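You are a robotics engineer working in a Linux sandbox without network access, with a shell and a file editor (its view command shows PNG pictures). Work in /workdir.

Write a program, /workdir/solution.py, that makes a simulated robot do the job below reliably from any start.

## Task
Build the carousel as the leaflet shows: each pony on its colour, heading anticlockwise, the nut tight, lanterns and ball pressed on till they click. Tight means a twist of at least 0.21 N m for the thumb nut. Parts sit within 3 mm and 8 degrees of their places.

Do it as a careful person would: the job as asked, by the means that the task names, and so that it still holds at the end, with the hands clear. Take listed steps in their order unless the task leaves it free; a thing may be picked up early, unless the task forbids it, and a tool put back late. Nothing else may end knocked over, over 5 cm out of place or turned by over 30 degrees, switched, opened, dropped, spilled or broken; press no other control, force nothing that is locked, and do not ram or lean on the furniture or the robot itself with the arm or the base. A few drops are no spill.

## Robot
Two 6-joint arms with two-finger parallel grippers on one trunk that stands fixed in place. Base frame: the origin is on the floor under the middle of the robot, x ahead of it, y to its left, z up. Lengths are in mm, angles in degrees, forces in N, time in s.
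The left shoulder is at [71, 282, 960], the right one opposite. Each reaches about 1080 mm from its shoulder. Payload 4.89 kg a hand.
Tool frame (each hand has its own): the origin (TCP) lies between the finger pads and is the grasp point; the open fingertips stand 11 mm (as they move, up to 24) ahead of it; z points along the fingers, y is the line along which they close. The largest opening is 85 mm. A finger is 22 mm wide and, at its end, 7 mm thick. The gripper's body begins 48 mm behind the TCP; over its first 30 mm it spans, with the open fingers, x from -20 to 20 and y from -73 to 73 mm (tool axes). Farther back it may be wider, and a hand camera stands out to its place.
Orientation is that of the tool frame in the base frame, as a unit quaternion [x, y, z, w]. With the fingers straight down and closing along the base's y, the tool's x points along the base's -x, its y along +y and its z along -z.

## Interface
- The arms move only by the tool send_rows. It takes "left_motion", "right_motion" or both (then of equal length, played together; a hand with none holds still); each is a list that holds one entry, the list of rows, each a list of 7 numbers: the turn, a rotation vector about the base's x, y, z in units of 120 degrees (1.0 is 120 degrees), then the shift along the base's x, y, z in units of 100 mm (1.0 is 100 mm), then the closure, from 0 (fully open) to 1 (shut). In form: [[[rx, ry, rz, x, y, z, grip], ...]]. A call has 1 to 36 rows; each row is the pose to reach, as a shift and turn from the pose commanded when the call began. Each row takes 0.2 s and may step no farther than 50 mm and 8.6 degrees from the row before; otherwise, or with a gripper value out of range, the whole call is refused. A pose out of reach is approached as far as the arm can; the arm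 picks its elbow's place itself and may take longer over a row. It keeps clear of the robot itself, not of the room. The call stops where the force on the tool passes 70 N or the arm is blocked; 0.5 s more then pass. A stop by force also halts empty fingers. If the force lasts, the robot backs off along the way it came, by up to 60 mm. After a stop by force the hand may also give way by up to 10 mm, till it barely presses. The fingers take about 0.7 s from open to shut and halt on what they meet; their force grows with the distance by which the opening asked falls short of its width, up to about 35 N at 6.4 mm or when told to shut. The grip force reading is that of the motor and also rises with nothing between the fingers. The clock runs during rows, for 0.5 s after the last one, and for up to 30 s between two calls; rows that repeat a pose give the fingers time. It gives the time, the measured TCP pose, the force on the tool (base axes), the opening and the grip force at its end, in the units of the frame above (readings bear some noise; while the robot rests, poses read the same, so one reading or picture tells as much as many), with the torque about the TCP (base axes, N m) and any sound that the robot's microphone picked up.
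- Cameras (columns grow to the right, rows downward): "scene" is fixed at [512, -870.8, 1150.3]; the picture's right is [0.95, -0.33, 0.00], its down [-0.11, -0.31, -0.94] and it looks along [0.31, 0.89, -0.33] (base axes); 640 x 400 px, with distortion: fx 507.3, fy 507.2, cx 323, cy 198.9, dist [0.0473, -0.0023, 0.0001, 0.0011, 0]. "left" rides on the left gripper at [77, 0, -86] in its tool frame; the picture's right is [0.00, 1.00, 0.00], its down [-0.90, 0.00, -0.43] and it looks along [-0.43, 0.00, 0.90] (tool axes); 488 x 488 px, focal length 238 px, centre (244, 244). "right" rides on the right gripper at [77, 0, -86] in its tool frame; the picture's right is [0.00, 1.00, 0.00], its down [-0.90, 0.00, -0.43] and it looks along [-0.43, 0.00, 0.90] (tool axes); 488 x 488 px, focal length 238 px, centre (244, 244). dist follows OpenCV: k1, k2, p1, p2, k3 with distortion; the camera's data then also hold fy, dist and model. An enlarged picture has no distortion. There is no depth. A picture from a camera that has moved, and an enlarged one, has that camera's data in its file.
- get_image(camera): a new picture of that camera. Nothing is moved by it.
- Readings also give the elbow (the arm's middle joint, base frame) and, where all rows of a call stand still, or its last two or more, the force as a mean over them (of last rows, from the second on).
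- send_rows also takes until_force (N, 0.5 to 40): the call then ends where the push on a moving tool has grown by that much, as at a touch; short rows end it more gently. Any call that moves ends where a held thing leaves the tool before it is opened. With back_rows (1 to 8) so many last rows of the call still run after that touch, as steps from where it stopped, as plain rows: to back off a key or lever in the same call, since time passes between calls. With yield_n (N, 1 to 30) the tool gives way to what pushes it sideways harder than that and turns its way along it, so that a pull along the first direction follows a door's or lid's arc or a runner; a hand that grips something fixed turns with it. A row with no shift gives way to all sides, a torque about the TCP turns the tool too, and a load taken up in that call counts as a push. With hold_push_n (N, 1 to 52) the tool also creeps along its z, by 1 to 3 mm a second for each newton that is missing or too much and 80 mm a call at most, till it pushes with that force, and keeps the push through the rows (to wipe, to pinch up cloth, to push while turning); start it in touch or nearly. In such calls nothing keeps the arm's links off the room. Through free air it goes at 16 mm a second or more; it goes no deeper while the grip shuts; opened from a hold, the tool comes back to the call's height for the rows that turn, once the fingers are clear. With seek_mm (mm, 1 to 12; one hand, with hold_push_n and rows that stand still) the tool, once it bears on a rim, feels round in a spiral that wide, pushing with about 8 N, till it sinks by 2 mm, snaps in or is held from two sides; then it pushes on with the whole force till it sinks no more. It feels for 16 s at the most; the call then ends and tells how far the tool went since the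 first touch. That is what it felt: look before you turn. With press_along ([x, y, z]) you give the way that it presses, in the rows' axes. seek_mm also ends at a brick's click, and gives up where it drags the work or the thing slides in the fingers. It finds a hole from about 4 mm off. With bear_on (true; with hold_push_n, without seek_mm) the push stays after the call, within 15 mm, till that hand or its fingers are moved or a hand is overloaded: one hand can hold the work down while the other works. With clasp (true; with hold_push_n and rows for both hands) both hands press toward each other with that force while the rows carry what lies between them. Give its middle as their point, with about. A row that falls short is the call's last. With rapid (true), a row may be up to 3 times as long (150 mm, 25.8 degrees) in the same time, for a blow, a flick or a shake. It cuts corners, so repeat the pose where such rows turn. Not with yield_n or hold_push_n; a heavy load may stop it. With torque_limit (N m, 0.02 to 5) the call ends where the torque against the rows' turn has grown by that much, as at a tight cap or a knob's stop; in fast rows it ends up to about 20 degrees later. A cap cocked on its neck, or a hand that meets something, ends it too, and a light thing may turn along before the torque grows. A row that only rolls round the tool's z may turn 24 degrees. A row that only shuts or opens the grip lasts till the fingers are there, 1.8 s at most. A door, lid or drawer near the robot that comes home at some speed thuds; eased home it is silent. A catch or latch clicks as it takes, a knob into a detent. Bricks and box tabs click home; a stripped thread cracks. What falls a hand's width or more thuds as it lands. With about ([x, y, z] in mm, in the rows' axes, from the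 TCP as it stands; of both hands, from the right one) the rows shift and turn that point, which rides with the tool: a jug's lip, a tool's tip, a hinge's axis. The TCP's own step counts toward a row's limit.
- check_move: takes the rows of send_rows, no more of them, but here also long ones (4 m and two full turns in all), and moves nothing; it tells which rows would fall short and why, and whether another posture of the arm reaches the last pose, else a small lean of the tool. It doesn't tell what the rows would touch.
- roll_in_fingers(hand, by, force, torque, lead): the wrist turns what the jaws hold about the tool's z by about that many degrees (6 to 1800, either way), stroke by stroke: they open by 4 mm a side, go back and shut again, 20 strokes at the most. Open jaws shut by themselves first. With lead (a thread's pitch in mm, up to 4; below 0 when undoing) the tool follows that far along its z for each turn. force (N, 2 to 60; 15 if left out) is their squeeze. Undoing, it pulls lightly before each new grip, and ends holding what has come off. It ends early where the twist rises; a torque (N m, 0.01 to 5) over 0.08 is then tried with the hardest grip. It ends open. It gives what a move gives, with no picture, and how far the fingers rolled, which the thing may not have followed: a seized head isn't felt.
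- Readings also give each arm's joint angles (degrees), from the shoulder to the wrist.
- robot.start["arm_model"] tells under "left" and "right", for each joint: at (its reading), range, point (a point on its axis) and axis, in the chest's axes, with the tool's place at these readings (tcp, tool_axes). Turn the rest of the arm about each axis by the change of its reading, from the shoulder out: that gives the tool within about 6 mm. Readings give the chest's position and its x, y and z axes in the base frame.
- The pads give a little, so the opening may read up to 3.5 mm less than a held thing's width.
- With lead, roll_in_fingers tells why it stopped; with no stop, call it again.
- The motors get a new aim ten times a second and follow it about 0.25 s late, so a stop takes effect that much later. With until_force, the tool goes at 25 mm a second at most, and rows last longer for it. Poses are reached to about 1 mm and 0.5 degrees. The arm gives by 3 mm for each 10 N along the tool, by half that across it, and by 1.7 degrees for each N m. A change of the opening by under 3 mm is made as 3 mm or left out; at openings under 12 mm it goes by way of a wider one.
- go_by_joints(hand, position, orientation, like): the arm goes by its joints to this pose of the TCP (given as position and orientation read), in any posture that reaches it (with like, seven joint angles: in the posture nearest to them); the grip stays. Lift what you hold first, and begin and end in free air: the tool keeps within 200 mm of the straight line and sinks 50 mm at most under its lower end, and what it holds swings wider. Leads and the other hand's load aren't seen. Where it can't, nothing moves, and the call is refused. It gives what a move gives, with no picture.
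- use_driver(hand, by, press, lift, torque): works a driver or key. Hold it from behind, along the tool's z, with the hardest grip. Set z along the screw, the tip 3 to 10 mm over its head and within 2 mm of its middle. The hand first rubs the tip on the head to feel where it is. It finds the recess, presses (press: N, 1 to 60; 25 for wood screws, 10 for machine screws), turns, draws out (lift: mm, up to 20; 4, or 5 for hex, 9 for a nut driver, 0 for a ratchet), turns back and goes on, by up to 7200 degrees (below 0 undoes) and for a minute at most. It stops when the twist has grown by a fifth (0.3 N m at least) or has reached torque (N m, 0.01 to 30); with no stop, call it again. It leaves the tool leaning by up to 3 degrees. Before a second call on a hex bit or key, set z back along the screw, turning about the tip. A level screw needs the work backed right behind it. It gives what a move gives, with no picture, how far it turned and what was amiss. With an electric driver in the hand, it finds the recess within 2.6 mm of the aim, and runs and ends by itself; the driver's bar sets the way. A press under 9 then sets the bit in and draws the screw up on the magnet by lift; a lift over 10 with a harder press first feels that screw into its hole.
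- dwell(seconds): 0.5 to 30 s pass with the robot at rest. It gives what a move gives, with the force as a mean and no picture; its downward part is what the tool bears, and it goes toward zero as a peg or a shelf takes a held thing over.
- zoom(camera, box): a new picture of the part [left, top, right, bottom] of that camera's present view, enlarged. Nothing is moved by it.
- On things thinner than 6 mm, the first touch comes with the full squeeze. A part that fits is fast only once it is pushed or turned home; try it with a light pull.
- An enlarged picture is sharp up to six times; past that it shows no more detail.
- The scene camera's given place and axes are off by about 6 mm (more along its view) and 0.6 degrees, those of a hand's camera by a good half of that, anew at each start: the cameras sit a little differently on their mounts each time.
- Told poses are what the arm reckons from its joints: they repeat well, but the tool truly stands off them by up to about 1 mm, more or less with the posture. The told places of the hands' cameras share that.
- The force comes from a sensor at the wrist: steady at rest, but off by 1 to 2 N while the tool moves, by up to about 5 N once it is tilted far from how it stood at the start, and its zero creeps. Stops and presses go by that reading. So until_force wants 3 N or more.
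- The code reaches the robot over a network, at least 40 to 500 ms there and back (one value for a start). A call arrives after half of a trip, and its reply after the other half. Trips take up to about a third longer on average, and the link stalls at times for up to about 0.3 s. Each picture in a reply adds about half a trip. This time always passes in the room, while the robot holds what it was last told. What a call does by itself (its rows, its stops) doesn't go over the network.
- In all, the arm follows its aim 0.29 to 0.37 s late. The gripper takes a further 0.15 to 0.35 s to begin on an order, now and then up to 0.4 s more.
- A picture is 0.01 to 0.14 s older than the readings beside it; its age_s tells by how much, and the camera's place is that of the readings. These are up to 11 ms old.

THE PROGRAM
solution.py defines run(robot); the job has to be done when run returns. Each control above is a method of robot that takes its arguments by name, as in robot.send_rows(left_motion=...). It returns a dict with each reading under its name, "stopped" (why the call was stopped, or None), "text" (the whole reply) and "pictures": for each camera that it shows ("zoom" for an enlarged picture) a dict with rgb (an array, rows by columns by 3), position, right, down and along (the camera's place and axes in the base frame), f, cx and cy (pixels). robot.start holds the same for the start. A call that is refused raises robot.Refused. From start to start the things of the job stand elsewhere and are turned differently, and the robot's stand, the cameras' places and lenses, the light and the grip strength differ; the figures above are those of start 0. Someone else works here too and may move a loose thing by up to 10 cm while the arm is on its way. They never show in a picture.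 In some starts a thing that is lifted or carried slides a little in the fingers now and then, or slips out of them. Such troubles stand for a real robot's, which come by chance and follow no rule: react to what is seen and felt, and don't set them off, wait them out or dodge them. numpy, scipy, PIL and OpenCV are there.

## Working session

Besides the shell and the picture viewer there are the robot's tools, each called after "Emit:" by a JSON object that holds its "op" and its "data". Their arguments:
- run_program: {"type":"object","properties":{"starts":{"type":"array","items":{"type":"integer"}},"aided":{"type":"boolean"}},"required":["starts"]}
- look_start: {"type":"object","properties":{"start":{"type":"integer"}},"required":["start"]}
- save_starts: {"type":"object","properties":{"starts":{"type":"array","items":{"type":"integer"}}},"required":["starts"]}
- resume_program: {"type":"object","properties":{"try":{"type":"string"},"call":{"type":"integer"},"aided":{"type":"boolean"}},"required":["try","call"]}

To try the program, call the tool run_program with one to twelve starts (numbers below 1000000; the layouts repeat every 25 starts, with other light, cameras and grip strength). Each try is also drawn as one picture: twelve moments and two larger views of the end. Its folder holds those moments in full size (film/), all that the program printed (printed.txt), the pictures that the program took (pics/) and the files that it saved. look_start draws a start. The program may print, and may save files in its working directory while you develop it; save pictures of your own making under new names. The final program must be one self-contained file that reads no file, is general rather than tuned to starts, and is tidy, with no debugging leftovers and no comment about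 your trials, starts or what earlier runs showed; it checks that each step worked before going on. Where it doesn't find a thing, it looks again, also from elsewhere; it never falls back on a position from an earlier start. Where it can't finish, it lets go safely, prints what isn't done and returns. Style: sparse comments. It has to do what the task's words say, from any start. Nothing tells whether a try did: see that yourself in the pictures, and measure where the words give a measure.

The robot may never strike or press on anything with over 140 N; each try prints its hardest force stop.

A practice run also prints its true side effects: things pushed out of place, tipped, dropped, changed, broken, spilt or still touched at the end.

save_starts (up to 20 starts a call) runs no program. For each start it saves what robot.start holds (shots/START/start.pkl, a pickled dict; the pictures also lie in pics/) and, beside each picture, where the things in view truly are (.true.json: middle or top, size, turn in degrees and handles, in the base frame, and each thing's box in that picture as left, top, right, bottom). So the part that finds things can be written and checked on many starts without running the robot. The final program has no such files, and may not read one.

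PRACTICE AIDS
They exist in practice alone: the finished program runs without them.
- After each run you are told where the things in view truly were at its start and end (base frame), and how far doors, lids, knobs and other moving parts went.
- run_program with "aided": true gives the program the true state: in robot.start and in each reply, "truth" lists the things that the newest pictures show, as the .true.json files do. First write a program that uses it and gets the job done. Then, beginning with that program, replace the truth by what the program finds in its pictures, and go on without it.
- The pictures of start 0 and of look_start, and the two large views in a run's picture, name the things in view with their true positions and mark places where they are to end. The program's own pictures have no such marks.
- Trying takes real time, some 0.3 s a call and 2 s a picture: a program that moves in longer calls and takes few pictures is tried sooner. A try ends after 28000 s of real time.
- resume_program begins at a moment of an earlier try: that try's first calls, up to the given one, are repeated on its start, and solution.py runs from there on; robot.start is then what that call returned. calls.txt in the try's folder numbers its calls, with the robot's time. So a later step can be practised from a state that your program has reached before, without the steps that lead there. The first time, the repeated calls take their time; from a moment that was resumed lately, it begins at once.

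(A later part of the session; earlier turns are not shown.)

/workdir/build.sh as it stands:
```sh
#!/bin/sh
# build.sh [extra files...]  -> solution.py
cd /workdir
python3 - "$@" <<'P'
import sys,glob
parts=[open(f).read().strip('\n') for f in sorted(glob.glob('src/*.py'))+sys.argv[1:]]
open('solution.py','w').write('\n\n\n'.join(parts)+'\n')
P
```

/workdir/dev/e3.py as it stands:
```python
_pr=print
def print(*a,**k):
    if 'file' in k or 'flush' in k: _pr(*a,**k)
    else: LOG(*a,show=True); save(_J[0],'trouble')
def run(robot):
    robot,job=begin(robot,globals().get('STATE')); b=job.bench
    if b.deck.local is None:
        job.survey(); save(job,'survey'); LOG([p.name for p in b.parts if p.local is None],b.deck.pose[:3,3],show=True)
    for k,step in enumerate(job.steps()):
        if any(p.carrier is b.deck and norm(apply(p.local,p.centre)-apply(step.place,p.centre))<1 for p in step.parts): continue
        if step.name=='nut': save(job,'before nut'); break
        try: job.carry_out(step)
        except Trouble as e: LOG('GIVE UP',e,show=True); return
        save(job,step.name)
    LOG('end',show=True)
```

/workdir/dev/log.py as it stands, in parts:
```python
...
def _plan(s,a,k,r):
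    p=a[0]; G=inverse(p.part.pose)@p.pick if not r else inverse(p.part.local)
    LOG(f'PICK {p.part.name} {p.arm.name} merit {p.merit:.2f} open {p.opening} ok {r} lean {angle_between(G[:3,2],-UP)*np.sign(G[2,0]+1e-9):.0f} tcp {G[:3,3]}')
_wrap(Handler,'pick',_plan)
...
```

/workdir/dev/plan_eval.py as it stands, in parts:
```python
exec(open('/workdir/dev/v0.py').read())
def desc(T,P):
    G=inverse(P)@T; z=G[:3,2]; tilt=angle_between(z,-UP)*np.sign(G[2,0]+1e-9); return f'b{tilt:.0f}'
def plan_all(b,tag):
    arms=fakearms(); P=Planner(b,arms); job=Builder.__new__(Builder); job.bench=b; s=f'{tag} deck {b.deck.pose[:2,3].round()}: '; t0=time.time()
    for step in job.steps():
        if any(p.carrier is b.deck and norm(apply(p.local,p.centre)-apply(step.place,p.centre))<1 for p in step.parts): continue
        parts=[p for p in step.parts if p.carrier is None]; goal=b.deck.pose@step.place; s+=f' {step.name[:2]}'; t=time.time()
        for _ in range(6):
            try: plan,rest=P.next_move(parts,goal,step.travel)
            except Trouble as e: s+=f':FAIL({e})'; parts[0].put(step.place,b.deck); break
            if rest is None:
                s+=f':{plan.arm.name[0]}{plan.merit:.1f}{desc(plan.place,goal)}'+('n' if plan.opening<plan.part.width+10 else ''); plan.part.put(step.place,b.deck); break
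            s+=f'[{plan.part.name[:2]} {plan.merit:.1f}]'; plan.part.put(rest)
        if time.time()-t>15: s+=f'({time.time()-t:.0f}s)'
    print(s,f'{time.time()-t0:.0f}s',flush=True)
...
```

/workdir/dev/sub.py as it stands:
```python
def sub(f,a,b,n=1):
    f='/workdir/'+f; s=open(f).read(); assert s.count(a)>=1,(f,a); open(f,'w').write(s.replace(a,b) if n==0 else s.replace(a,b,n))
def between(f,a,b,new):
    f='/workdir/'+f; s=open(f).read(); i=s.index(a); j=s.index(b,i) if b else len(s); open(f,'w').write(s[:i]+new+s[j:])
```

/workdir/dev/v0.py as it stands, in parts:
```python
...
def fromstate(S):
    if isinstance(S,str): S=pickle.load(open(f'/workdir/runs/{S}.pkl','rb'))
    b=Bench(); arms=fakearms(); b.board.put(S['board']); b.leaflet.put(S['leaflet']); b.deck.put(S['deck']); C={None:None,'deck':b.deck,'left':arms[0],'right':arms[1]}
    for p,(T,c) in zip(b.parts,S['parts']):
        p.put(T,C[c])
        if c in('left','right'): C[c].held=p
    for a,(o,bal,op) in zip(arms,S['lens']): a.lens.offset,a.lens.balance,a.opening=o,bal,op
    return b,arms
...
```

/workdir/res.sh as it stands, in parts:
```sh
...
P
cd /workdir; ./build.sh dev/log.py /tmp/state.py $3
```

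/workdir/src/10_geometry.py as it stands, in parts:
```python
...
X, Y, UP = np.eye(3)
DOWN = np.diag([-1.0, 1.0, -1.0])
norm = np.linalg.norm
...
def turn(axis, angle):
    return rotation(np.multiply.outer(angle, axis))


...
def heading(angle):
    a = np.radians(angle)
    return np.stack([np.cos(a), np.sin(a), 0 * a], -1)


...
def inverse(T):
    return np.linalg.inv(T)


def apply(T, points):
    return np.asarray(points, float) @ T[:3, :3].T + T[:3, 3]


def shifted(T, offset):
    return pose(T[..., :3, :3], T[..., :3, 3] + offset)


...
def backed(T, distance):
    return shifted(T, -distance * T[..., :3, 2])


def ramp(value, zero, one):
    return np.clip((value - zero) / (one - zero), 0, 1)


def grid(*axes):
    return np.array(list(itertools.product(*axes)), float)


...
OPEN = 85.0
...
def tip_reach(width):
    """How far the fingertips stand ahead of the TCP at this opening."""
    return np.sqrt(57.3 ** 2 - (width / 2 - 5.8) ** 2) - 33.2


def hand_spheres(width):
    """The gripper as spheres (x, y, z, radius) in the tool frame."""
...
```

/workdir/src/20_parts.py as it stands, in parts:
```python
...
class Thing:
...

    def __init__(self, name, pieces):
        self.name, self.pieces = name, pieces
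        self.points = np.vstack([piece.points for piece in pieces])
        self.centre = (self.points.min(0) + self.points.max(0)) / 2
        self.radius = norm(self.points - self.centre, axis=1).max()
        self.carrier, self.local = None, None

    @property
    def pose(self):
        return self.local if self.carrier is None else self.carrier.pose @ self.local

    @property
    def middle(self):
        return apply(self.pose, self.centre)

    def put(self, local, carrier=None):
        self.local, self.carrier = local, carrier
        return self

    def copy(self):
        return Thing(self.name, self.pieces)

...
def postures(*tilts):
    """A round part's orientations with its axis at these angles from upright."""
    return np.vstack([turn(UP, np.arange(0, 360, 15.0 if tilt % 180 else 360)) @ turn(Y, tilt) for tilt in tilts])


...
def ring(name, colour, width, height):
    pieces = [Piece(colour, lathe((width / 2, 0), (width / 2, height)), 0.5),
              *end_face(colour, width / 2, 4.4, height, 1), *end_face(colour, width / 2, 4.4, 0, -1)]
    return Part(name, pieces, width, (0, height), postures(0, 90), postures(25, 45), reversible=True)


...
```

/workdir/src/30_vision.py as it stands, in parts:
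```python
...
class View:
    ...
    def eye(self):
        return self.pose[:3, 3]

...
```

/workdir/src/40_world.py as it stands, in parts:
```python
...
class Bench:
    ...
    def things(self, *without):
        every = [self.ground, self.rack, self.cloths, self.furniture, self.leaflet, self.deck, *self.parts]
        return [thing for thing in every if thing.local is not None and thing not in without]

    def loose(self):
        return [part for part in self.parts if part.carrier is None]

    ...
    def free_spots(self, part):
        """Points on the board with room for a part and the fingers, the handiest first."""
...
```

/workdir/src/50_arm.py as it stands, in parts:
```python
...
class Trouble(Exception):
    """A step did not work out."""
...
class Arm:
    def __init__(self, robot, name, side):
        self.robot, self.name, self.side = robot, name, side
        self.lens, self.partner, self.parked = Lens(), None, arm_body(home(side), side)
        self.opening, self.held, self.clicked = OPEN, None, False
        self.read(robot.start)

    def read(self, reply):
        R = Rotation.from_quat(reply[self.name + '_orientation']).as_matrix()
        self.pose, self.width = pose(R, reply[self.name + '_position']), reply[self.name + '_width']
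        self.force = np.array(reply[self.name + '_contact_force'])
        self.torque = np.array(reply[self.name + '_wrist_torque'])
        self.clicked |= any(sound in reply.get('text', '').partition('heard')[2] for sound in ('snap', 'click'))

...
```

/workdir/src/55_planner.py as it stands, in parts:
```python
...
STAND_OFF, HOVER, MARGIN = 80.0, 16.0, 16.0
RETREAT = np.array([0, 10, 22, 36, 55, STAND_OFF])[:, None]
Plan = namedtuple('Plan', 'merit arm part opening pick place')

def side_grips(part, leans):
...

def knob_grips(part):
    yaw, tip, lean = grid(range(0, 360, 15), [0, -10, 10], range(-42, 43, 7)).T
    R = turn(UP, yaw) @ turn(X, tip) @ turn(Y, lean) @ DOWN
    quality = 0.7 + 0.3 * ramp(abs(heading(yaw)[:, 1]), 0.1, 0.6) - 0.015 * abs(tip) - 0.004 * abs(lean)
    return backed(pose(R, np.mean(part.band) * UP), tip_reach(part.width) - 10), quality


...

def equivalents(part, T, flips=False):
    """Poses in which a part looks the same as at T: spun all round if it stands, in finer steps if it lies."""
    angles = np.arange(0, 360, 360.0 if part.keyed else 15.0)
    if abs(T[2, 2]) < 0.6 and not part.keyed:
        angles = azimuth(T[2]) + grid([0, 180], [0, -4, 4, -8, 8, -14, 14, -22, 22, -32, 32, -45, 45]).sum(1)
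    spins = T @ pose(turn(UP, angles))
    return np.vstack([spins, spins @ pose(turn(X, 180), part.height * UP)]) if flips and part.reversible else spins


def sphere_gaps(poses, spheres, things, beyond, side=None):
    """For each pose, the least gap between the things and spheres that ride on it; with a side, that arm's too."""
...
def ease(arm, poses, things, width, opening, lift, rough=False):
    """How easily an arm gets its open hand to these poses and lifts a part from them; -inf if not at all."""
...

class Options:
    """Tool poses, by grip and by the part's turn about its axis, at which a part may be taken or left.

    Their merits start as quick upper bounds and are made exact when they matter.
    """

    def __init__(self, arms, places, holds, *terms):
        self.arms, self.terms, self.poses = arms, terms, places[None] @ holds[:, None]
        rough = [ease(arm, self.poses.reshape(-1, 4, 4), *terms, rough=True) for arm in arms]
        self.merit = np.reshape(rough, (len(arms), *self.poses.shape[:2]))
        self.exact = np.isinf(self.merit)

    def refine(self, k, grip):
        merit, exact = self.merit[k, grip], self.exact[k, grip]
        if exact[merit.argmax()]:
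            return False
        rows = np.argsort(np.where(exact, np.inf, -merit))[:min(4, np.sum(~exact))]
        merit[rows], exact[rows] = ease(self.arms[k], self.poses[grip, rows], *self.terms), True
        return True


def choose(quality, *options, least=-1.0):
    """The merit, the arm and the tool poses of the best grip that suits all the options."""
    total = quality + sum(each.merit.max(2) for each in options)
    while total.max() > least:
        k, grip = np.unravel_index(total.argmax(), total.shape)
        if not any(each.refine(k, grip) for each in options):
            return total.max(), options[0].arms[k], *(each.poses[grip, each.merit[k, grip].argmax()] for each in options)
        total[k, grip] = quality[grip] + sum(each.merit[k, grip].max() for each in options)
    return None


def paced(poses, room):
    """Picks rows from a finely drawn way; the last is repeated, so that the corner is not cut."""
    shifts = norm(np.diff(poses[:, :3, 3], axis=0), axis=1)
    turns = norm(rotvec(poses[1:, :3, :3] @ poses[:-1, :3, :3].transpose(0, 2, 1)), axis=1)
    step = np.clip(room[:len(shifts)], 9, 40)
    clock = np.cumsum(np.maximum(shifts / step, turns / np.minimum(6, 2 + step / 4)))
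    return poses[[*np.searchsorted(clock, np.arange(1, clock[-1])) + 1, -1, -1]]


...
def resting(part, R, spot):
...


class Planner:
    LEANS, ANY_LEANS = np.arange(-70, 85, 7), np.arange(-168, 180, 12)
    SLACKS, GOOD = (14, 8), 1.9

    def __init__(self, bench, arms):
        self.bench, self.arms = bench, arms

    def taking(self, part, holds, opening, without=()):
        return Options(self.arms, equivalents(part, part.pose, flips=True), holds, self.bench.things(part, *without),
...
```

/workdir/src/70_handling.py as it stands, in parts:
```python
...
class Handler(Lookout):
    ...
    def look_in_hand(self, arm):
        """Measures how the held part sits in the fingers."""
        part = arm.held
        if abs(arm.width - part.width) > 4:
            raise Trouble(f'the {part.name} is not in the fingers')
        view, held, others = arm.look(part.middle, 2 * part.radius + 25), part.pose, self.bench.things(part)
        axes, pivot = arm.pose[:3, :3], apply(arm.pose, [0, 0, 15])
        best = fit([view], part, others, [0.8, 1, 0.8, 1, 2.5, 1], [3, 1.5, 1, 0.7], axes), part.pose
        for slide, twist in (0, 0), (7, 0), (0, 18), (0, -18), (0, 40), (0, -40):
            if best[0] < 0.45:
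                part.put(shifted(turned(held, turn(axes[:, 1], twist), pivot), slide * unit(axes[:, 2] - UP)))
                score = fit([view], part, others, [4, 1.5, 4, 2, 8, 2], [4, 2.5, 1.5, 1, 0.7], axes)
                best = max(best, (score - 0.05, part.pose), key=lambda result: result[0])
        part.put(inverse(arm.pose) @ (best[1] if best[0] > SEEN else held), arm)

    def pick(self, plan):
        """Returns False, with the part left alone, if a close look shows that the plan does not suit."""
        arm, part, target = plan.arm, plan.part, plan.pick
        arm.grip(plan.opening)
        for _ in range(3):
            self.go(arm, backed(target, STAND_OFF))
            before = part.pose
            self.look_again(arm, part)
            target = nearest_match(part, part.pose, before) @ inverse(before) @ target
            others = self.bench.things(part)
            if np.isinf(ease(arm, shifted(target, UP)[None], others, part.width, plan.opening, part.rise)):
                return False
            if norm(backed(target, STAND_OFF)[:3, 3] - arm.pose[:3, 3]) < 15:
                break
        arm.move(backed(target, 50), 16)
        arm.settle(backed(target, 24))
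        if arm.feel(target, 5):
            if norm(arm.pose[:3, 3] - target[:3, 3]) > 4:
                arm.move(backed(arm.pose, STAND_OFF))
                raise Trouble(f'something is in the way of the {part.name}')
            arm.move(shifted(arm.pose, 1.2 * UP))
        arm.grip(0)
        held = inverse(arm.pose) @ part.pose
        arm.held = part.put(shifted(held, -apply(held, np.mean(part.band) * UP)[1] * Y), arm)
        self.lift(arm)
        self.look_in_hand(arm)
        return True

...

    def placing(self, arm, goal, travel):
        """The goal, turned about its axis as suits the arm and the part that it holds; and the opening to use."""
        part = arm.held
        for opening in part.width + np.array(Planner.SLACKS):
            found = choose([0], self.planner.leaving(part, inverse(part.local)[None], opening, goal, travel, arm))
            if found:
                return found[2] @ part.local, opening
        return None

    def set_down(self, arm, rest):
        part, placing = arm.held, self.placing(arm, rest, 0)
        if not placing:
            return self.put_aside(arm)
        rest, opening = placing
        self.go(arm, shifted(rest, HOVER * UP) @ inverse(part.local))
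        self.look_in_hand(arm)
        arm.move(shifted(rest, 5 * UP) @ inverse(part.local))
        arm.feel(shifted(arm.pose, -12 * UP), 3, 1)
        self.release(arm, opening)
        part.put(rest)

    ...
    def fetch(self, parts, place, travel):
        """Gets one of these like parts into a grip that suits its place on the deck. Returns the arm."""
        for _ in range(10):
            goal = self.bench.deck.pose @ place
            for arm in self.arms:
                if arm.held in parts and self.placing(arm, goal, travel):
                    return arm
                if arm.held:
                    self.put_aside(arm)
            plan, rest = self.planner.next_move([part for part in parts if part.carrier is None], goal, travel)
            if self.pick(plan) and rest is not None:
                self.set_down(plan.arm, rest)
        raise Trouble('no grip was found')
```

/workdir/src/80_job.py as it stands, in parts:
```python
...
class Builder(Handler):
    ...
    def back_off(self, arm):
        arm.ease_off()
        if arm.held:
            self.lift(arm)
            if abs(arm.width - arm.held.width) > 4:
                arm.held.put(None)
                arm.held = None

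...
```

View /tmp/a.png

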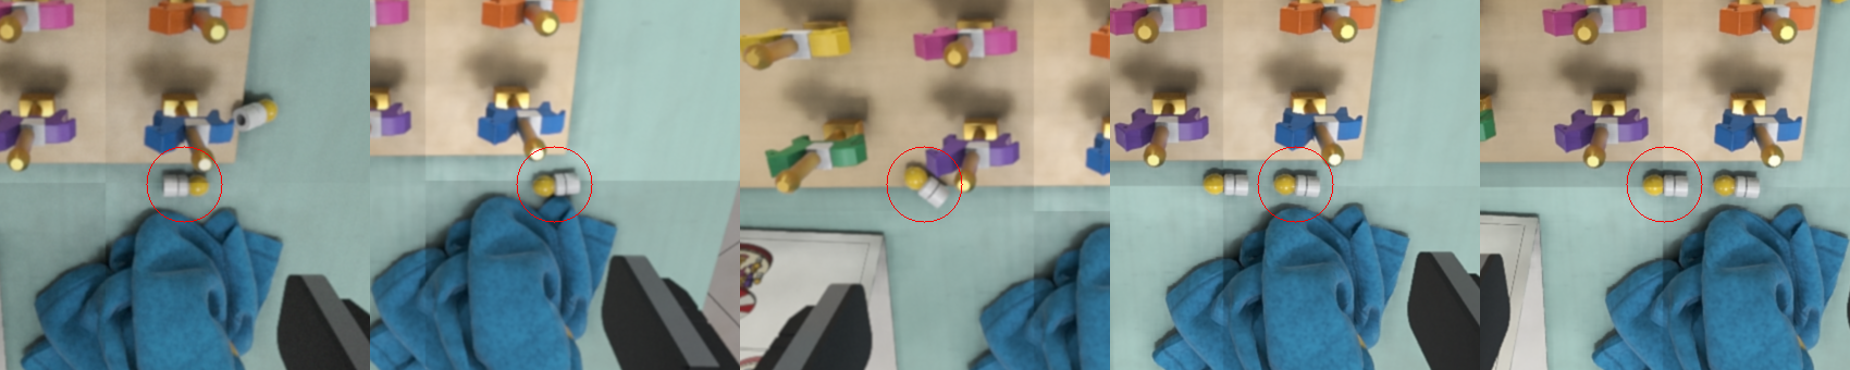

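```bash
cd /workdir && python3 - <<'P'
exec(open('/workdir/dev/sub.py').read())
sub('src/55_planner.py',"Plan = namedtuple('Plan', 'merit arm part opening pick place')","""Holds = namedtuple('Holds', 'poses quality width opening')
Plan = namedtuple('Plan', 'merit arm part holds pick rest')""")
between('src/55_planner.py',"def knob_grips(","def equivalents",'''def end_grips(part):
    side, shift, depth = grid([90, -90], [-4, 0, 4], [3.5, 5.5, 8, 11]).T
    R = turn(Y, 90.0) @ turn(UP, side + 180 * (side > 0) - 90 * np.sign(side)) @ turn(UP, 90.0)
    poses = backed(pose(R, part.height / 2 * UP + shift[:, None] * Y), tip_reach(part.height) - depth)
    return poses, 0.9 * ramp(depth, -0.5, 5) - 0.02 * abs(shift)


def knob_grips(part, leans):
    yaw, tip, lean = grid(range(0, 360, 15), [0, -10, 10], leans).T
    R = turn(UP, yaw) @ turn(X, tip) @ turn(Y, lean) @ DOWN
    quality = 0.7 + 0.3 * ramp(abs(heading(yaw)[:, 1]), 0.1, 0.6) - 0.015 * abs(tip) - 0.004 * abs(lean)
    return backed(pose(R, np.mean(part.band) * UP), tip_reach(part.width) - 10), quality


def grips(part, slack, anyhow=False, endwise=False):
    """Tool poses in a part's frame, and how surely each holds it; unless `anyhow`, those fit for mounting it."""
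    if endwise:
        poses, quality = end_grips(part)
    elif part.keyed:
        poses, quality = knob_grips(part, range(-90, 91, 15) if anyhow else range(-42, 43, 7))
    else:
        poses, quality = side_grips(part, range(-168, 180, 12) if anyhow else range(-70, 85, 7))
    width = part.height if endwise else part.width
    keep = (quality > 0.25) & (sphere_gaps(poses, hand_spheres(width + 8), [part.copy().put(np.eye(4))], 2) > 1.5)
    return Holds(poses[keep], quality[keep] + slack / 30, width, width + slack)


''')
sub('src/55_planner.py',"""    side, shift, depth = grid([90, -90], [-4, 0, 4], [3.5, 5.5, 8, 11]).T
    R = turn(Y, 90.0) @ turn(UP, side + 180 * (side > 0) - 90 * np.sign(side)) @ turn(UP, 90.0)
""","""    roll, shift, depth = grid([90, -90], [-4, 0, 4], [3.5, 5.5, 8, 11]).T
    R = turn(Y, 90.0) @ turn(UP, roll)
""")
between('src/55_planner.py',"class Options:","    def refine",'''class Options:
    """Tool poses, by grip and by the part's turn about its axis, at which a part may be taken or left.

    Their merits start as quick upper bounds and are made exact when they matter.
    """

    def __init__(self, arms, places, holds, things, lift):
        self.arms, self.holds, self.poses = arms, holds, places[None] @ holds.poses[:, None]
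        self.terms = things, holds.width, holds.opening, lift
        rough = [ease(arm, self.poses.reshape(-1, 4, 4), *self.terms, rough=True) for arm in arms]
        self.merit = np.reshape(rough, (len(arms), *self.poses.shape[:2]))
        self.exact = np.isinf(self.merit)

''')
between('src/55_planner.py',"def choose(","def paced",'''def choose(*options, least=-1.0):
    """The merit and the arm of the best grip that suits all the options, and the tool's pose at the first."""
    first = options[0]
    total = first.holds.quality + sum(each.merit.max(2) for each in options)
    while total.max() > least:
        k, grip = np.unravel_index(total.argmax(), total.shape)
        if not any(each.refine(k, grip) for each in options):
            return total.max(), first.arms[k], first.poses[grip, first.merit[k, grip].argmax()]
        total[k, grip] = first.holds.quality[grip] + sum(each.merit[k, grip].max() for each in options)
    return None


''')
between('src/55_planner.py',"class Planner:",None,'''def better(*plans):
    return max(filter(None, plans), key=lambda plan: plan.merit, default=None)


class Planner:
    SLACKS, GOOD = (14, 8), 1.9

    def __init__(self, bench, arms):
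        self.bench, self.arms = bench, arms

    def taking(self, part, holds, without=()):
        places = equivalents(part, part.pose, flips=True)
        return Options(self.arms, places, holds, self.bench.things(part, *without), part.rise)

    def leaving(self, part, holds, goal, travel=0):
        return Options(self.arms, equivalents(part, goal), holds, self.bench.things(part), travel + HOVER)

    def placing(self, arm, goal, travel=0):
        """The goal, turned about its axis as suits the arm and the part that it holds; and the opening to use."""
        part = arm.held
        for slack in *self.SLACKS, 5:
            holds = Holds(inverse(part.local)[None], np.zeros(1), arm.span, arm.span + slack)
            places = equivalents(part, goal, flips=True)
            found = choose(Options([arm], places, holds, self.bench.things(part), travel + HOVER))
            if found:
                return found[2] @ part.local, holds.opening
        return None

    def direct(self, parts, arrivals):
        """The best way to take one of these like parts and leave it at the goal in one grip."""
        best = None
        for leaving in arrivals:
            for part in parts:
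                found = choose(self.taking(part, leaving.holds), leaving, least=best.merit if best else -1)
                if found:
                    best = Plan(*found[:2], part, leaving.holds, found[2], None)
            if best:
                break
        return best

    def rest_poses(self, part):
        """Poses in which a part may be set down for a while."""
        upright = turn(UP, np.arange(0, 360, 45.0 if part.keyed else 360))
        lying = turn(UP, np.array([180.0, 135, 225, 90, 270])) @ turn(Y, part.lies) if part.lies else []
        return [resting(part, R, spot) for spot in self.bench.free_spots(part) for R in (*upright, *lying)]

    def any_holds(self, part, slacks):
        kinds = (False, True) if part.lies and abs(part.pose[2, 2]) < 0.6 else (False,)
        return [grips(part, slack, anyhow=True, endwise=endwise) for slack in slacks for endwise in kinds]

    def regrip(self, part, arrivals=None, slacks=SLACKS):
        """A way to set a part down out of the way, or so that it can be carried to the goal from there."""
        before, best = part.pose, None
        for holds in self.any_holds(part, slacks):
            taking = self.taking(part, holds)
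            for rest in self.rest_poses(part) if choose(taking) else []:
                found = choose(taking, self.leaving(part, holds, rest), least=best.merit if best else -1)
                onward = found and arrivals and self.direct([part.put(rest)], arrivals)
                part.put(before)
                if found and (onward or not arrivals):
                    merit = min(found[0], onward.merit if onward else np.inf)
                    best = better(best, Plan(merit, found[1], part, holds, found[2], rest))
                    if merit > self.GOOD + 0.35:
                        return best
            if best:
                break
        return best

    def blockers(self, part, slacks):
        """Loose parts that have to be moved before this one can be gripped."""
        near = [other for other in self.bench.loose() if other.local is not None and other is not part]
        near = sorted(near, key=lambda other: norm(other.middle - part.middle))[:5]
        for holds in self.any_holds(part, slacks):
            free = choose(self.taking(part, holds, near))
            if free:
                for other in near[::-1]:
                    fewer = [each for each in near if each is not other]
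                    near = fewer if choose(self.taking(part, holds, fewer), least=free[0] - 0.25) else near
                return near
        return []

    def next_move(self, parts, goal, travel):
        """What to pick up next so that one of these like parts gets to the goal."""
        name, parts = parts[0].name, [part for part in parts if part.local is not None]
        if not parts:
            raise Trouble(f'the {name} was not found')
        arrivals = [self.leaving(parts[0], grips(parts[0], slack), goal, travel) for slack in self.SLACKS]
        best = self.direct(parts, arrivals)
        for slacks in self.SLACKS, (5,):
            for part in parts:
                if not best or best.merit < self.GOOD:
                    best = better(best, self.regrip(part, arrivals, slacks))
            for part in parts:
                for other in self.blockers(part, slacks) if not best else []:
                    best = best or self.regrip(other)
            if best:
                return best
        raise Trouble(f'the {name} cannot be reached')
''')
sub('src/20_parts.py',"postures(25, 45), reversible=True","postures(25, 45), lies=90, reversible=True")
sub('src/50_arm.py',"self.opening, self.held, self.clicked = OPEN, None, False","self.opening, self.held, self.span, self.clicked = OPEN, None, 0, False")
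sub('src/50_arm.py',"""    @property
    def body(self):""","""    @property
    def holding(self):
        return abs(self.width - self.span) < 4

    @property
    def body(self):""")
sub('src/70_handling.py',"if abs(arm.width - part.width) > 4:","if not arm.holding:")
sub('src/80_job.py',"if abs(arm.width - arm.held.width) > 4:","if not arm.holding:")
sub('src/70_handling.py',"""        arm, part, target = plan.arm, plan.part, plan.pick
        arm.grip(plan.opening)""","""        arm, part, target, (_, _, width, opening) = plan.arm, plan.part, plan.pick, plan.holds
        arm.grip(opening)""")
sub('src/70_handling.py',"others, part.width, plan.opening, part.rise)","others, width, opening, part.rise)")
sub('src/70_handling.py',"""        held = inverse(arm.pose) @ part.pose
        arm.held = part.put(shifted(held, -apply(held, np.mean(part.band) * UP)[1] * Y), arm)
""","""        centred = arm.pose @ pose(p=apply(inverse(arm.pose), target[:3, 3])[1] * Y)
        arm.held, arm.span = part.put(inverse(centred) @ part.pose, arm), width
""")
between('src/70_handling.py',"    def placing(","    def set_down","")
sub('src/70_handling.py',"self.placing(arm, rest, 0)","self.planner.placing(arm, rest)",0)
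sub('src/70_handling.py',"self.placing(","self.planner.placing(",0)
sub('src/80_job.py',"self.placing(","self.planner.placing(",0)
sub('src/70_handling.py',"plan, rest = self.planner.next_move","plan = self.planner.next_move")
sub('src/70_handling.py',"""and rest is not None:
                self.set_down(plan.arm, rest)""","""and plan.rest is not None:
                self.set_down(plan.arm, plan.rest)""")
sub('dev/log.py',"open {p.opening}","open {p.holds.opening:.0f}/{p.holds.width:.0f} {'STAGE' if p.rest is not None else ''}")
sub('dev/log.py',"C[c].held=p","C[c].held=p; C[c].span=round(C[c].width+0.4)")
sub('dev/v0.py',"C[c].held=p","C[c].held=p; C[c].span=p.width")
sub('dev/plan_eval.py',"try: plan,rest=P.next_move(parts,goal,step.travel)","try: plan=P.next_move(parts,goal,step.travel); rest=plan.rest")
sub('dev/plan_eval.py',"desc(plan.place,goal)}'+('n' if plan.opening<plan.part.width+10 else '')","desc(plan.pick,plan.part.pose)}'+('n' if plan.holds.opening<plan.holds.width+10 else '')")
sub('dev/plan_eval.py',"{plan.merit:.1f}]'","{plan.merit:.1f} {plan.holds.opening:.0f}/{plan.holds.width:.0f}]'")
P
export OMP_NUM_THREADS=1; (timeout 560 python3 dev/plan_eval.py 110 105 > /tmp/p1.txt 2>&1 &) ; timeout 560 python3 dev/plan_eval.py 107 122 > /tmp/p2.txt 2>&1; sleep 45; cat /tmp/p1.txt /tmp/p2.txt; ./build.sh dev/log.py dev/e3.py
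```

```text
Traceback (most recent call last):
  File "/workdir/dev/plan_eval.py", line 18, in <module>
    plan_all(loadworld(int(a)) if str(a).isdigit() else fromstate(a)[0],a)
    ~~~~~~~~^^^^^^^^^^^^^^^^^^^^^^^^^^^^^^^^^^^^^^^^^^^^^^^^^^^^^^^^^^^^^^
  File "/workdir/dev/plan_eval.py", line 10, in plan_all
    try: plan=P.next_move(parts,goal,step.travel); rest=plan.rest
              ~~~~~~~~~~~^^^^^^^^^^^^^^^^^^^^^^^^
  File "/workdir/src/55_planner.py", line 276, in next_move
    best = better(best, self.regrip(part, arrivals, slacks))
                        ~~~~~~~~~~~^^^^^^^^^^^^^^^^^^^^^^^^
  File "/workdir/src/55_planner.py", line 238, in regrip
    for holds in self.any_holds(part, slacks):
                 ~~~~~~~~~~~~~~^^^^^^^^^^^^^^
  File "/workdir/src/55_planner.py", line 233, in any_holds
    return [grips(part, slack, anyhow=True, endwise=endwise) for slack in slacks for endwise in kinds]
            ~~~~~^^^^^^^^^^^^^^^^^^^^^^^^^^^^^^^^^^^^^^^^^^^
  File "/workdir/src/55_planner.py", line 41, in grips
    poses, quality = end_grips(part)
                     ~~~~~~~~~^^^^^^
  File "/workdir/src/55_planner.py", line 27, in end_grips
    poses = backed(pose(R, part.height / 2 * UP + shift[:, None] * Y), tip_reach(part.height) - depth)
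  File "/workdir/src/10_geometry.py", line 88, in backed
    return shifted(T, -distance * T[..., :3, 2])
                      ~~~~~~~~~~^~~~~~~~~~~~~~~
ValueError: operands could not be broadcast together with shapes (24,) (24,3) 
Traceback (most recent call last):
  File "/workdir/dev/plan_eval.py", line 18, in <module>
    plan_all(loadworld(int(a)) if str(a).isdigit() else fromstate(a)[0],a)
    ~~~~~~~~^^^^^^^^^^^^^^^^^^^^^^^^^^^^^^^^^^^^^^^^^^^^^^^^^^^^^^^^^^^^^^
  File "/workdir/dev/plan_eval.py", line 10, in plan_all
    try: plan=P.next_move(parts,goal,step.travel); rest=plan.rest
              ~~~~~~~~~~~^^^^^^^^^^^^^^^^^^^^^^^^
  File "/workdir/src/55_planner.py", line 276, in next_move
    best = better(best, self.regrip(part, arrivals, slacks))
                        ~~~~~~~~~~~^^^^^^^^^^^^^^^^^^^^^^^^
  File "/workdir/src/55_planner.py", line 238, in regrip
    for holds in self.any_holds(part, slacks):
                 ~~~~~~~~~~~~~~^^^^^^^^^^^^^^
  File "/workdir/src/55_planner.py", line 233, in any_holds
    return [grips(part, slack, anyhow=True, endwise=endwise) for slack in slacks for endwise in kinds]
            ~~~~~^^^^^^^^^^^^^^^^^^^^^^^^^^^^^^^^^^^^^^^^^^^
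  File "/workdir/src/55_planner.py", line 41, in grips
    poses, quality = end_grips(part)
                     ~~~~~~~~~^^^^^^
  File "/workdir/src/55_planner.py", line 27, in end_grips
    poses = backed(pose(R, part.height / 2 * UP + shift[:, None] * Y), tip_reach(part.height) - depth)
  File "/workdir/src/10_geometry.py", line 88, in backed
    return shifted(T, -distance * T[..., :3, 2])
                      ~~~~~~~~~~^~~~~~~~~~~~~~~
ValueError: operands could not be broadcast together with shapes (24,) (24,3) 
```

```bash
cd /workdir && sed -i 's/tip_reach(part.height) - depth)/tip_reach(part.height) - depth[:, None])/' src/55_planner.py
export OMP_NUM_THREADS=1; timeout 560 python3 dev/plan_eval.py 110 105 > /tmp/p1.txt 2>&1 & timeout 560 python3 dev/plan_eval.py 107 122 > /tmp/p2.txt 2>&1; wait; tail -n 5 /tmp/p1.txt /tmp/p2.txt; ./build.sh dev/log.py dev/e3.py
```

```text
==> /tmp/p1.txt <==
110 deck [809.  39.]:  te:l3.3b-42 wh:l3.3b-42 pu:r3.3b-42 or:r3.3b-42 la:l2.3b-35 la:l2.3b49 la:l2.3b-56 la[la 2.2 30/16]:r2.2b-56(31s) la[la 2.5 48/34]:l2.5b14 la[bl 3.4 26/12][la 2.5 48/34]:l2.5b14 gr:l3.0b23 or:l3.4b0 ye:l3.3b-7 pu:l3.4b0 bl:r3.5b0 pi:l3.4b0 ca:r3.3b-14 co:l2.4b-42 nu:l2.8b-7 ba:r3.3b-70 115s
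105 deck [810. -60.]:  te:r3.3b-42 wh:l3.3b-42 pu:r3.3b-42 or:r3.3b-42 la:r2.4b35 la:l2.3b-56 la[la 2.3 30/16]:l2.3b-56 la[la 2.3 30/16]:l3.1b0(21s) la:l2.4b-63 la[bl 3.4 26/12][la 2.5 48/34]:r2.5b14 gr[gr 3.3 26/12]:r3.3b-7 ye:r3.3b-28 or:l3.4b-14 bl:r3.5b0 pu:l3.4b0 pi:l3.4b0 ca:r3.3b-7 co:r2.5b0 nu:r2.7b42 ba:r3.3b-70 109s

==> /tmp/p2.txt <==
107 deck [818. 136.]:  te:r3.0b63 wh:r3.3b-42 pu:r3.3b-42 or:r3.3b-42 la:l2.3b42 la:l2.3b-56 la:l2.3b-56 la:l2.3b-56 la[la 2.5 48/34]:l2.5b14 la[pu 3.4 26/12][la 2.3 30/16]:r2.3b-63(26s) gr:l3.2b0 ye:l3.3b-7 or:l3.4b0 bl:l3.4b0 pu:l3.4b0 pi:l3.4b0 ca:r3.2b-42 co:l2.5b0 nu:l2.9b0 ba:l3.0b-70 107s
122 deck [860. -10.]:  te:l3.3b-42 wh:r3.3b-42 pu:l3.3b-42 or:l3.3b-42 la:l2.3b-56 la:r2.3b-56 la:l2.4b-28 la:r2.2b42 la[la 2.4 30/16]:l2.5b14 la[pu 3.3 26/12][la 2.4 30/16]:r2.5b14(15s) gr[gr 3.0 26/12]:r3.0b-35 or:l3.3b-21 ye:l2.9b-35 pu:r3.3b-14 bl:l3.4b-14 pi:l3.4b0 ca:r3.3b-14 co:r2.3b-42 nu:r2.8b42 ba:r3.2b-70 86s
```

Emit:
{"op": "run_program", "data": {"starts": [102,103,108,104,110]}}

```text
start 102: the program ran to its end; ended at 1425 s after 634 calls; force stops 0; side effects: none; picture: runs/019_start102/film.png
truly, at the start (base frame, mm): carousel deck middle [814.0, 40.0, 861.0], turned -89.0 degrees; pink pony middle [829.0, 330.0, 803.0], turned -89.0 degrees; blue pony middle [892.0, 427.0, 803.0], turned -89.0 degrees; yellow pony middle [830.0, 236.0, 803.0], turned -89.0 degrees; green pony middle [895.0, 237.0, 803.0], turned -89.0 degrees; orange pony middle [827.0, 425.0, 803.0], turned -89.0 degrees; purple pony middle [894.0, 332.0, 803.0], turned -89.0 degrees; teal column drum middle [831.0, -122.0, 765.0], turned -89.0 degrees; white column drum middle [668.0, -88.0, 765.0], turned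 -61.0 degrees; purple column drum middle [883.0, -118.0, 765.0], turned 83.0 degrees; orange column drum middle [661.0, 95.0, 765.0], turned -118.0 degrees; striped canopy middle [864.0, -345.0, 774.0], turned -26.0 degrees; canopy collar middle [683.0, -207.0, 756.0], turned -89.0 degrees; toy lantern middle [767.0, 485.0, 748.0], turned -21.0 degrees; toy lantern middle [679.0, 271.0, 759.0], turned 27.0 degrees; toy lantern middle [778.0, 212.0, 759.0], turned 14.0 degrees
truly, at the end (base frame, mm): carousel deck middle [813.0, 40.0, 861.0], turned -89.0 degrees; pink pony middle [747.0, 39.0, 829.0], turned -88.0 degrees; blue pony middle [781.0, -18.0, 829.0], turned -29.0 degrees; yellow pony middle [847.0, -17.0, 829.0], turned 31.0 degrees; green pony middle [879.0, 41.0, 829.0], turned 91.0 degrees; orange pony middle [846.0, 98.0, 829.0], turned 151.0 degrees; purple pony middle [779.0, 97.0, 829.0], turned -149.0 degrees; teal column drum middle [813.0, 40.0, 791.0], turned -92.0 degrees; white column drum middle [813.0, 40.0, 819.0], turned -48.0 degrees; purple column drum middle [814.0, 40.0, 847.0], turned 92.0 degrees; orange column drum middle [814.0, 40.0, 875.0], turned -119.0 degrees; striped canopy middle [813.0, 40.0, 912.0], turned -14.0 degrees; canopy collar middle [813.0, 40.0, 940.0], turned -77.0 degrees; toy lantern middle [734.0, 84.0, 794.0], turned -148.0 degrees; toy lantern middle [891.0, 87.0, 794.0], turned 153.0 degrees; toy lantern middle [815.0, -51.0, 794.0], turned -49.0 degrees
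[74 137] [] [813.3  40.3 776.7]
[116 246] white drum: the white drum is not where it was
[431 1062] green pony: the green pony is not in its place
[634 1424] end

start 103: the program ran to its end; ended at 1793 s after 883 calls; force stops 1, the hardest at 130 N; side effects: none; picture: runs/019_start103/film.png
truly, at the start (base frame, mm): carousel deck middle [810.0, -60.0, 861.0], turned -90.0 degrees; pink pony middle [830.0, 230.0, 803.0], turned -90.0 degrees; blue pony middle [895.0, 325.0, 803.0], turned -90.0 degrees; yellow pony middle [830.0, 135.0, 803.0], turned -90.0 degrees; green pony middle [895.0, 135.0, 803.0], turned -90.0 degrees; orange pony middle [830.0, 325.0, 803.0], turned -90.0 degrees; purple pony middle [895.0, 230.0, 803.0], turned -90.0 degrees; teal column drum middle [786.0, -219.0, 765.0], turned -93.0 degrees; white column drum middle [720.0, -227.0, 765.0], turned -8.0 degrees; purple column drum middle [673.0, -54.0, 765.0], turned 1.0 degrees; orange column drum middle [607.0, -163.0, 754.0], turned 80.0 degrees; striped canopy middle [867.0, -455.0, 774.0], turned 82.0 degrees; canopy collar middle [701.0, -310.0, 756.0], turned 105.0 degrees; toy lantern middle [750.0, 407.0, 748.0], turned -65.0 degrees; toy lantern middle [932.0, 165.0, 759.0], turned -173.0 degrees; toy lantern middle [797.0, 135.0, 759.0], turned 66.0 degrees
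truly, at the end (base frame, mm): carousel deck middle [810.0, -60.0, 861.0], turned -90.0 degrees; pink pony middle [744.0, -60.0, 829.0], turned -89.0 degrees; blue pony middle [777.0, -117.0, 829.0], turned -29.0 degrees; yellow pony middle [843.0, -116.0, 829.0], turned 30.0 degrees; green pony middle [876.0, -59.0, 829.0], turned 90.0 degrees; orange pony middle [843.0, -2.0, 829.0], turned 150.0 degrees; purple pony middle [777.0, -2.0, 829.0], turned -150.0 degrees; teal column drum middle [810.0, -60.0, 791.0], turned -76.0 degrees; white column drum middle [810.0, -60.0, 819.0], turned 8.0 degrees; purple column drum middle [810.0, -59.0, 847.0], turned 2.0 degrees; orange column drum middle [810.0, -60.0, 875.0], turned 90.0 degrees; striped canopy middle [810.0, -59.0, 912.0], turned 105.0 degrees; canopy collar middle [810.0, -60.0, 940.0], turned 116.0 degrees; toy lantern middle [889.0, -105.0, 794.0], turned 162.0 degrees; toy lantern middle [731.0, -15.0, 794.0], turned 17.0 degrees; toy lantern middle [731.0, -106.0, 794.0], turned -51.0 degrees
[67 134] [] [809.5 -60.2 777.3]
[274 664] lantern 4: the lantern does not click
[326 750] lantern 4: the lantern is not where it was
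[583 1269] orange pony: the orange pony does not go on
[733 1501] yellow pony: the yellow pony does not go on
[883 1792] end

start 108: the program ran to its end; ended at 1454 s after 768 calls; force stops 0; side effects: none; picture: runs/019_start108/film.png
truly, at the start (base frame, mm): carousel deck middle [810.0, 40.0, 861.0], turned -90.0 degrees; pink pony middle [830.0, 330.0, 803.0], turned -90.0 degrees; blue pony middle [895.0, 425.0, 803.0], turned -90.0 degrees; yellow pony middle [830.0, 235.0, 803.0], turned -90.0 degrees; green pony middle [895.0, 235.0, 803.0], turned -90.0 degrees; orange pony middle [830.0, 425.0, 803.0], turned -90.0 degrees; purple pony middle [895.0, 330.0, 803.0], turned -90.0 degrees; teal column drum middle [606.0, 14.0, 754.0], turned -96.0 degrees; white column drum middle [629.0, -44.0, 761.0], turned 92.0 degrees; purple column drum middle [624.0, -117.0, 760.0], turned 0.0 degrees; orange column drum middle [752.0, -122.0, 765.0], turned -90.0 degrees; striped canopy middle [872.0, -321.0, 774.0], turned -92.0 degrees; canopy collar middle [660.0, -219.0, 756.0], turned 103.0 degrees; toy lantern middle [700.0, 432.0, 759.0], turned 19.0 degrees; toy lantern middle [642.0, 256.0, 759.0], turned 117.0 degrees; toy lantern middle [758.0, 200.0, 759.0], turned -94.0 degrees
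truly, at the end (base frame, mm): carousel deck middle [811.0, 40.0, 861.0], turned -89.0 degrees; pink pony middle [830.0, 330.0, 803.0], turned -90.0 degrees; blue pony middle [895.0, 425.0, 803.0], turned -90.0 degrees; yellow pony middle [830.0, 235.0, 803.0], turned -90.0 degrees; green pony middle [621.0, 192.0, 767.0], turned -179.0 degrees; orange pony middle [830.0, 425.0, 803.0], turned -90.0 degrees; purple pony middle [895.0, 330.0, 803.0], turned -90.0 degrees; teal column drum middle [810.0, 41.0, 791.0], turned -86.0 degrees; white column drum middle [811.0, 40.0, 819.0], turned 87.0 degrees; purple column drum middle [811.0, 40.0, 847.0], turned 34.0 degrees; orange column drum middle [811.0, 41.0, 875.0], turned -73.0 degrees; striped canopy middle [872.0, -321.0, 774.0], turned -92.0 degrees; canopy collar middle [660.0, -219.0, 756.0], turned 103.0 degrees; toy lantern middle [810.0, 131.0, 794.0], turned -177.0 degrees; toy lantern middle [890.0, -4.0, 794.0], turned -89.0 degrees; toy lantern middle [889.0, 87.0, 794.0], turned 93.0 degrees
[67 136] [] [809.6  39.8 777.6]
[385 900] green pony: the green pony does not go on
[506 1083] green pony: the green pony does not go on
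[626 1260] green pony: the green pony does not go on
[629 1269] green pony: stopped in row 20 (left hand): the held thing left the tool; the commanded pose is now the measured one
[699 1360] green pony: the green pony was not found
[768 1452] green pony: the green pony was not found
[768 1452] GIVE UP the green pony could not be put on

start 104: the program ran to its end; ended at 1525 s after 748 calls; force stops 0; side effects: none; picture: runs/019_start104/film.png
truly, at the start (base frame, mm): carousel deck middle [860.0, -10.0, 861.0], turned -90.0 degrees; pink pony middle [880.0, 280.0, 803.0], turned -90.0 degrees; blue pony middle [945.0, 375.0, 803.0], turned -90.0 degrees; yellow pony middle [880.0, 185.0, 803.0], turned -90.0 degrees; green pony middle [945.0, 185.0, 803.0], turned -90.0 degrees; orange pony middle [880.0, 375.0, 803.0], turned -90.0 degrees; purple pony middle [945.0, 280.0, 803.0], turned -90.0 degrees; teal column drum middle [656.0, 39.0, 757.0], turned 92.0 degrees; white column drum middle [662.0, -70.0, 754.0], turned -117.0 degrees; purple column drum middle [894.0, -159.0, 765.0], turned -49.0 degrees; orange column drum middle [706.0, -135.0, 765.0], turned 61.0 degrees; striped canopy middle [849.0, -400.0, 774.0], turned 87.0 degrees; canopy collar middle [684.0, -260.0, 752.0], turned 90.0 degrees; toy lantern middle [757.0, 221.0, 759.0], turned 22.0 degrees; toy lantern middle [823.0, 342.0, 759.0], turned 55.0 degrees; toy lantern middle [818.0, 148.0, 759.0], turned -5.0 degrees
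truly, at the end (base frame, mm): carousel deck middle [860.0, -11.0, 861.0], turned -90.0 degrees; pink pony middle [880.0, 280.0, 803.0], turned -90.0 degrees; blue pony middle [945.0, 375.0, 803.0], turned -90.0 degrees; yellow pony middle [893.0, -68.0, 829.0], turned 28.0 degrees; green pony middle [926.0, -11.0, 829.0], turned 89.0 degrees; orange pony middle [837.0, 184.0, 775.0], turned 148.0 degrees; purple pony middle [945.0, 280.0, 803.0], turned -90.0 degrees; teal column drum middle [860.0, -11.0, 791.0], turned 168.0 degrees; white column drum middle [860.0, -11.0, 819.0], turned -118.0 degrees; purple column drum middle [860.0, -10.0, 847.0], turned -57.0 degrees; orange column drum middle [860.0, -10.0, 875.0], turned 75.0 degrees; striped canopy middle [849.0, -400.0, 774.0], turned 87.0 degrees; canopy collar middle [684.0, -260.0, 752.0], turned 90.0 degrees; toy lantern middle [939.0, -57.0, 794.0], turned -150.0 degrees; toy lantern middle [781.0, -55.0, 794.0], turned -72.0 degrees; toy lantern middle [861.0, 80.0, 794.0], turned -166.0 degrees
[67 142] [] [860.2 -10.  777.1]
[139 346] orange drum: the orange drum is not where it was
[401 1004] orange pony: stopped in row 18 (left hand): the held thing left the tool; the commanded pose is now the measured one
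[472 1109] orange pony: the orange pony was not found
[541 1212] orange pony: the orange pony was not found
[610 1316] orange pony: the orange pony was not found
[679 1419] orange pony: the orange pony was not found
[748 1522] orange pony: the orange pony was not found
[748 1522] GIVE UP the orange pony could not be put on

start 110: the program ran to its end; ended at 1186 s after 592 calls; force stops 0; side effects: none; picture: runs/019_start110/film.png
truly, at the start (base frame, mm): carousel deck middle [810.0, 40.0, 861.0], turned -90.0 degrees; pink pony middle [830.0, 330.0, 803.0], turned -90.0 degrees; blue pony middle [895.0, 425.0, 803.0], turned -90.0 degrees; yellow pony middle [830.0, 235.0, 803.0], turned -90.0 degrees; green pony middle [895.0, 235.0, 803.0], turned -90.0 degrees; orange pony middle [830.0, 425.0, 803.0], turned -90.0 degrees; purple pony middle [895.0, 330.0, 803.0], turned -90.0 degrees; teal column drum middle [643.0, -17.0, 765.0], turned 30.0 degrees; white column drum middle [600.0, -78.0, 754.0], turned -61.0 degrees; purple column drum middle [898.0, -103.0, 765.0], turned -23.0 degrees; orange column drum middle [809.0, -108.0, 765.0], turned 21.0 degrees; striped canopy middle [861.0, -326.0, 774.0], turned -131.0 degrees; canopy collar middle [623.0, -293.0, 745.0], turned 30.0 degrees; toy lantern middle [814.0, 486.0, 748.0], turned -33.0 degrees; toy lantern middle [961.0, 368.0, 748.0], turned -3.0 degrees; toy lantern middle [788.0, 240.0, 759.0], turned 146.0 degrees
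truly, at the end (base frame, mm): carousel deck middle [809.0, 40.0, 861.0], turned -91.0 degrees; pink pony middle [743.0, 41.0, 829.0], turned -90.0 degrees; blue pony middle [775.0, -16.0, 829.0], turned -30.0 degrees; yellow pony middle [842.0, -17.0, 829.0], turned 30.0 degrees; green pony middle [875.0, 40.0, 829.0], turned 89.0 degrees; orange pony middle [842.0, 97.0, 829.0], turned 149.0 degrees; purple pony middle [777.0, 98.0, 829.0], turned -151.0 degrees; teal column drum middle [809.0, 40.0, 791.0], turned 32.0 degrees; white column drum middle [809.0, 41.0, 819.0], turned -44.0 degrees; purple column drum middle [809.0, 40.0, 847.0], turned -7.0 degrees; orange column drum middle [809.0, 40.0, 875.0], turned 31.0 degrees; striped canopy middle [810.0, 40.0, 912.0], turned -106.0 degrees; canopy collar middle [809.0, 41.0, 940.0], turned 19.0 degrees; toy lantern middle [808.0, -51.0, 794.0], turned -126.0 degrees; toy lantern middle [731.0, 87.0, 794.0], turned -44.0 degrees; toy lantern middle [887.0, -6.0, 794.0], turned -126.0 degrees
[67 113] [] [809.5  39.1 776.8]
[373 825] green pony: the green pony is not in its place
[592 1186] end
```

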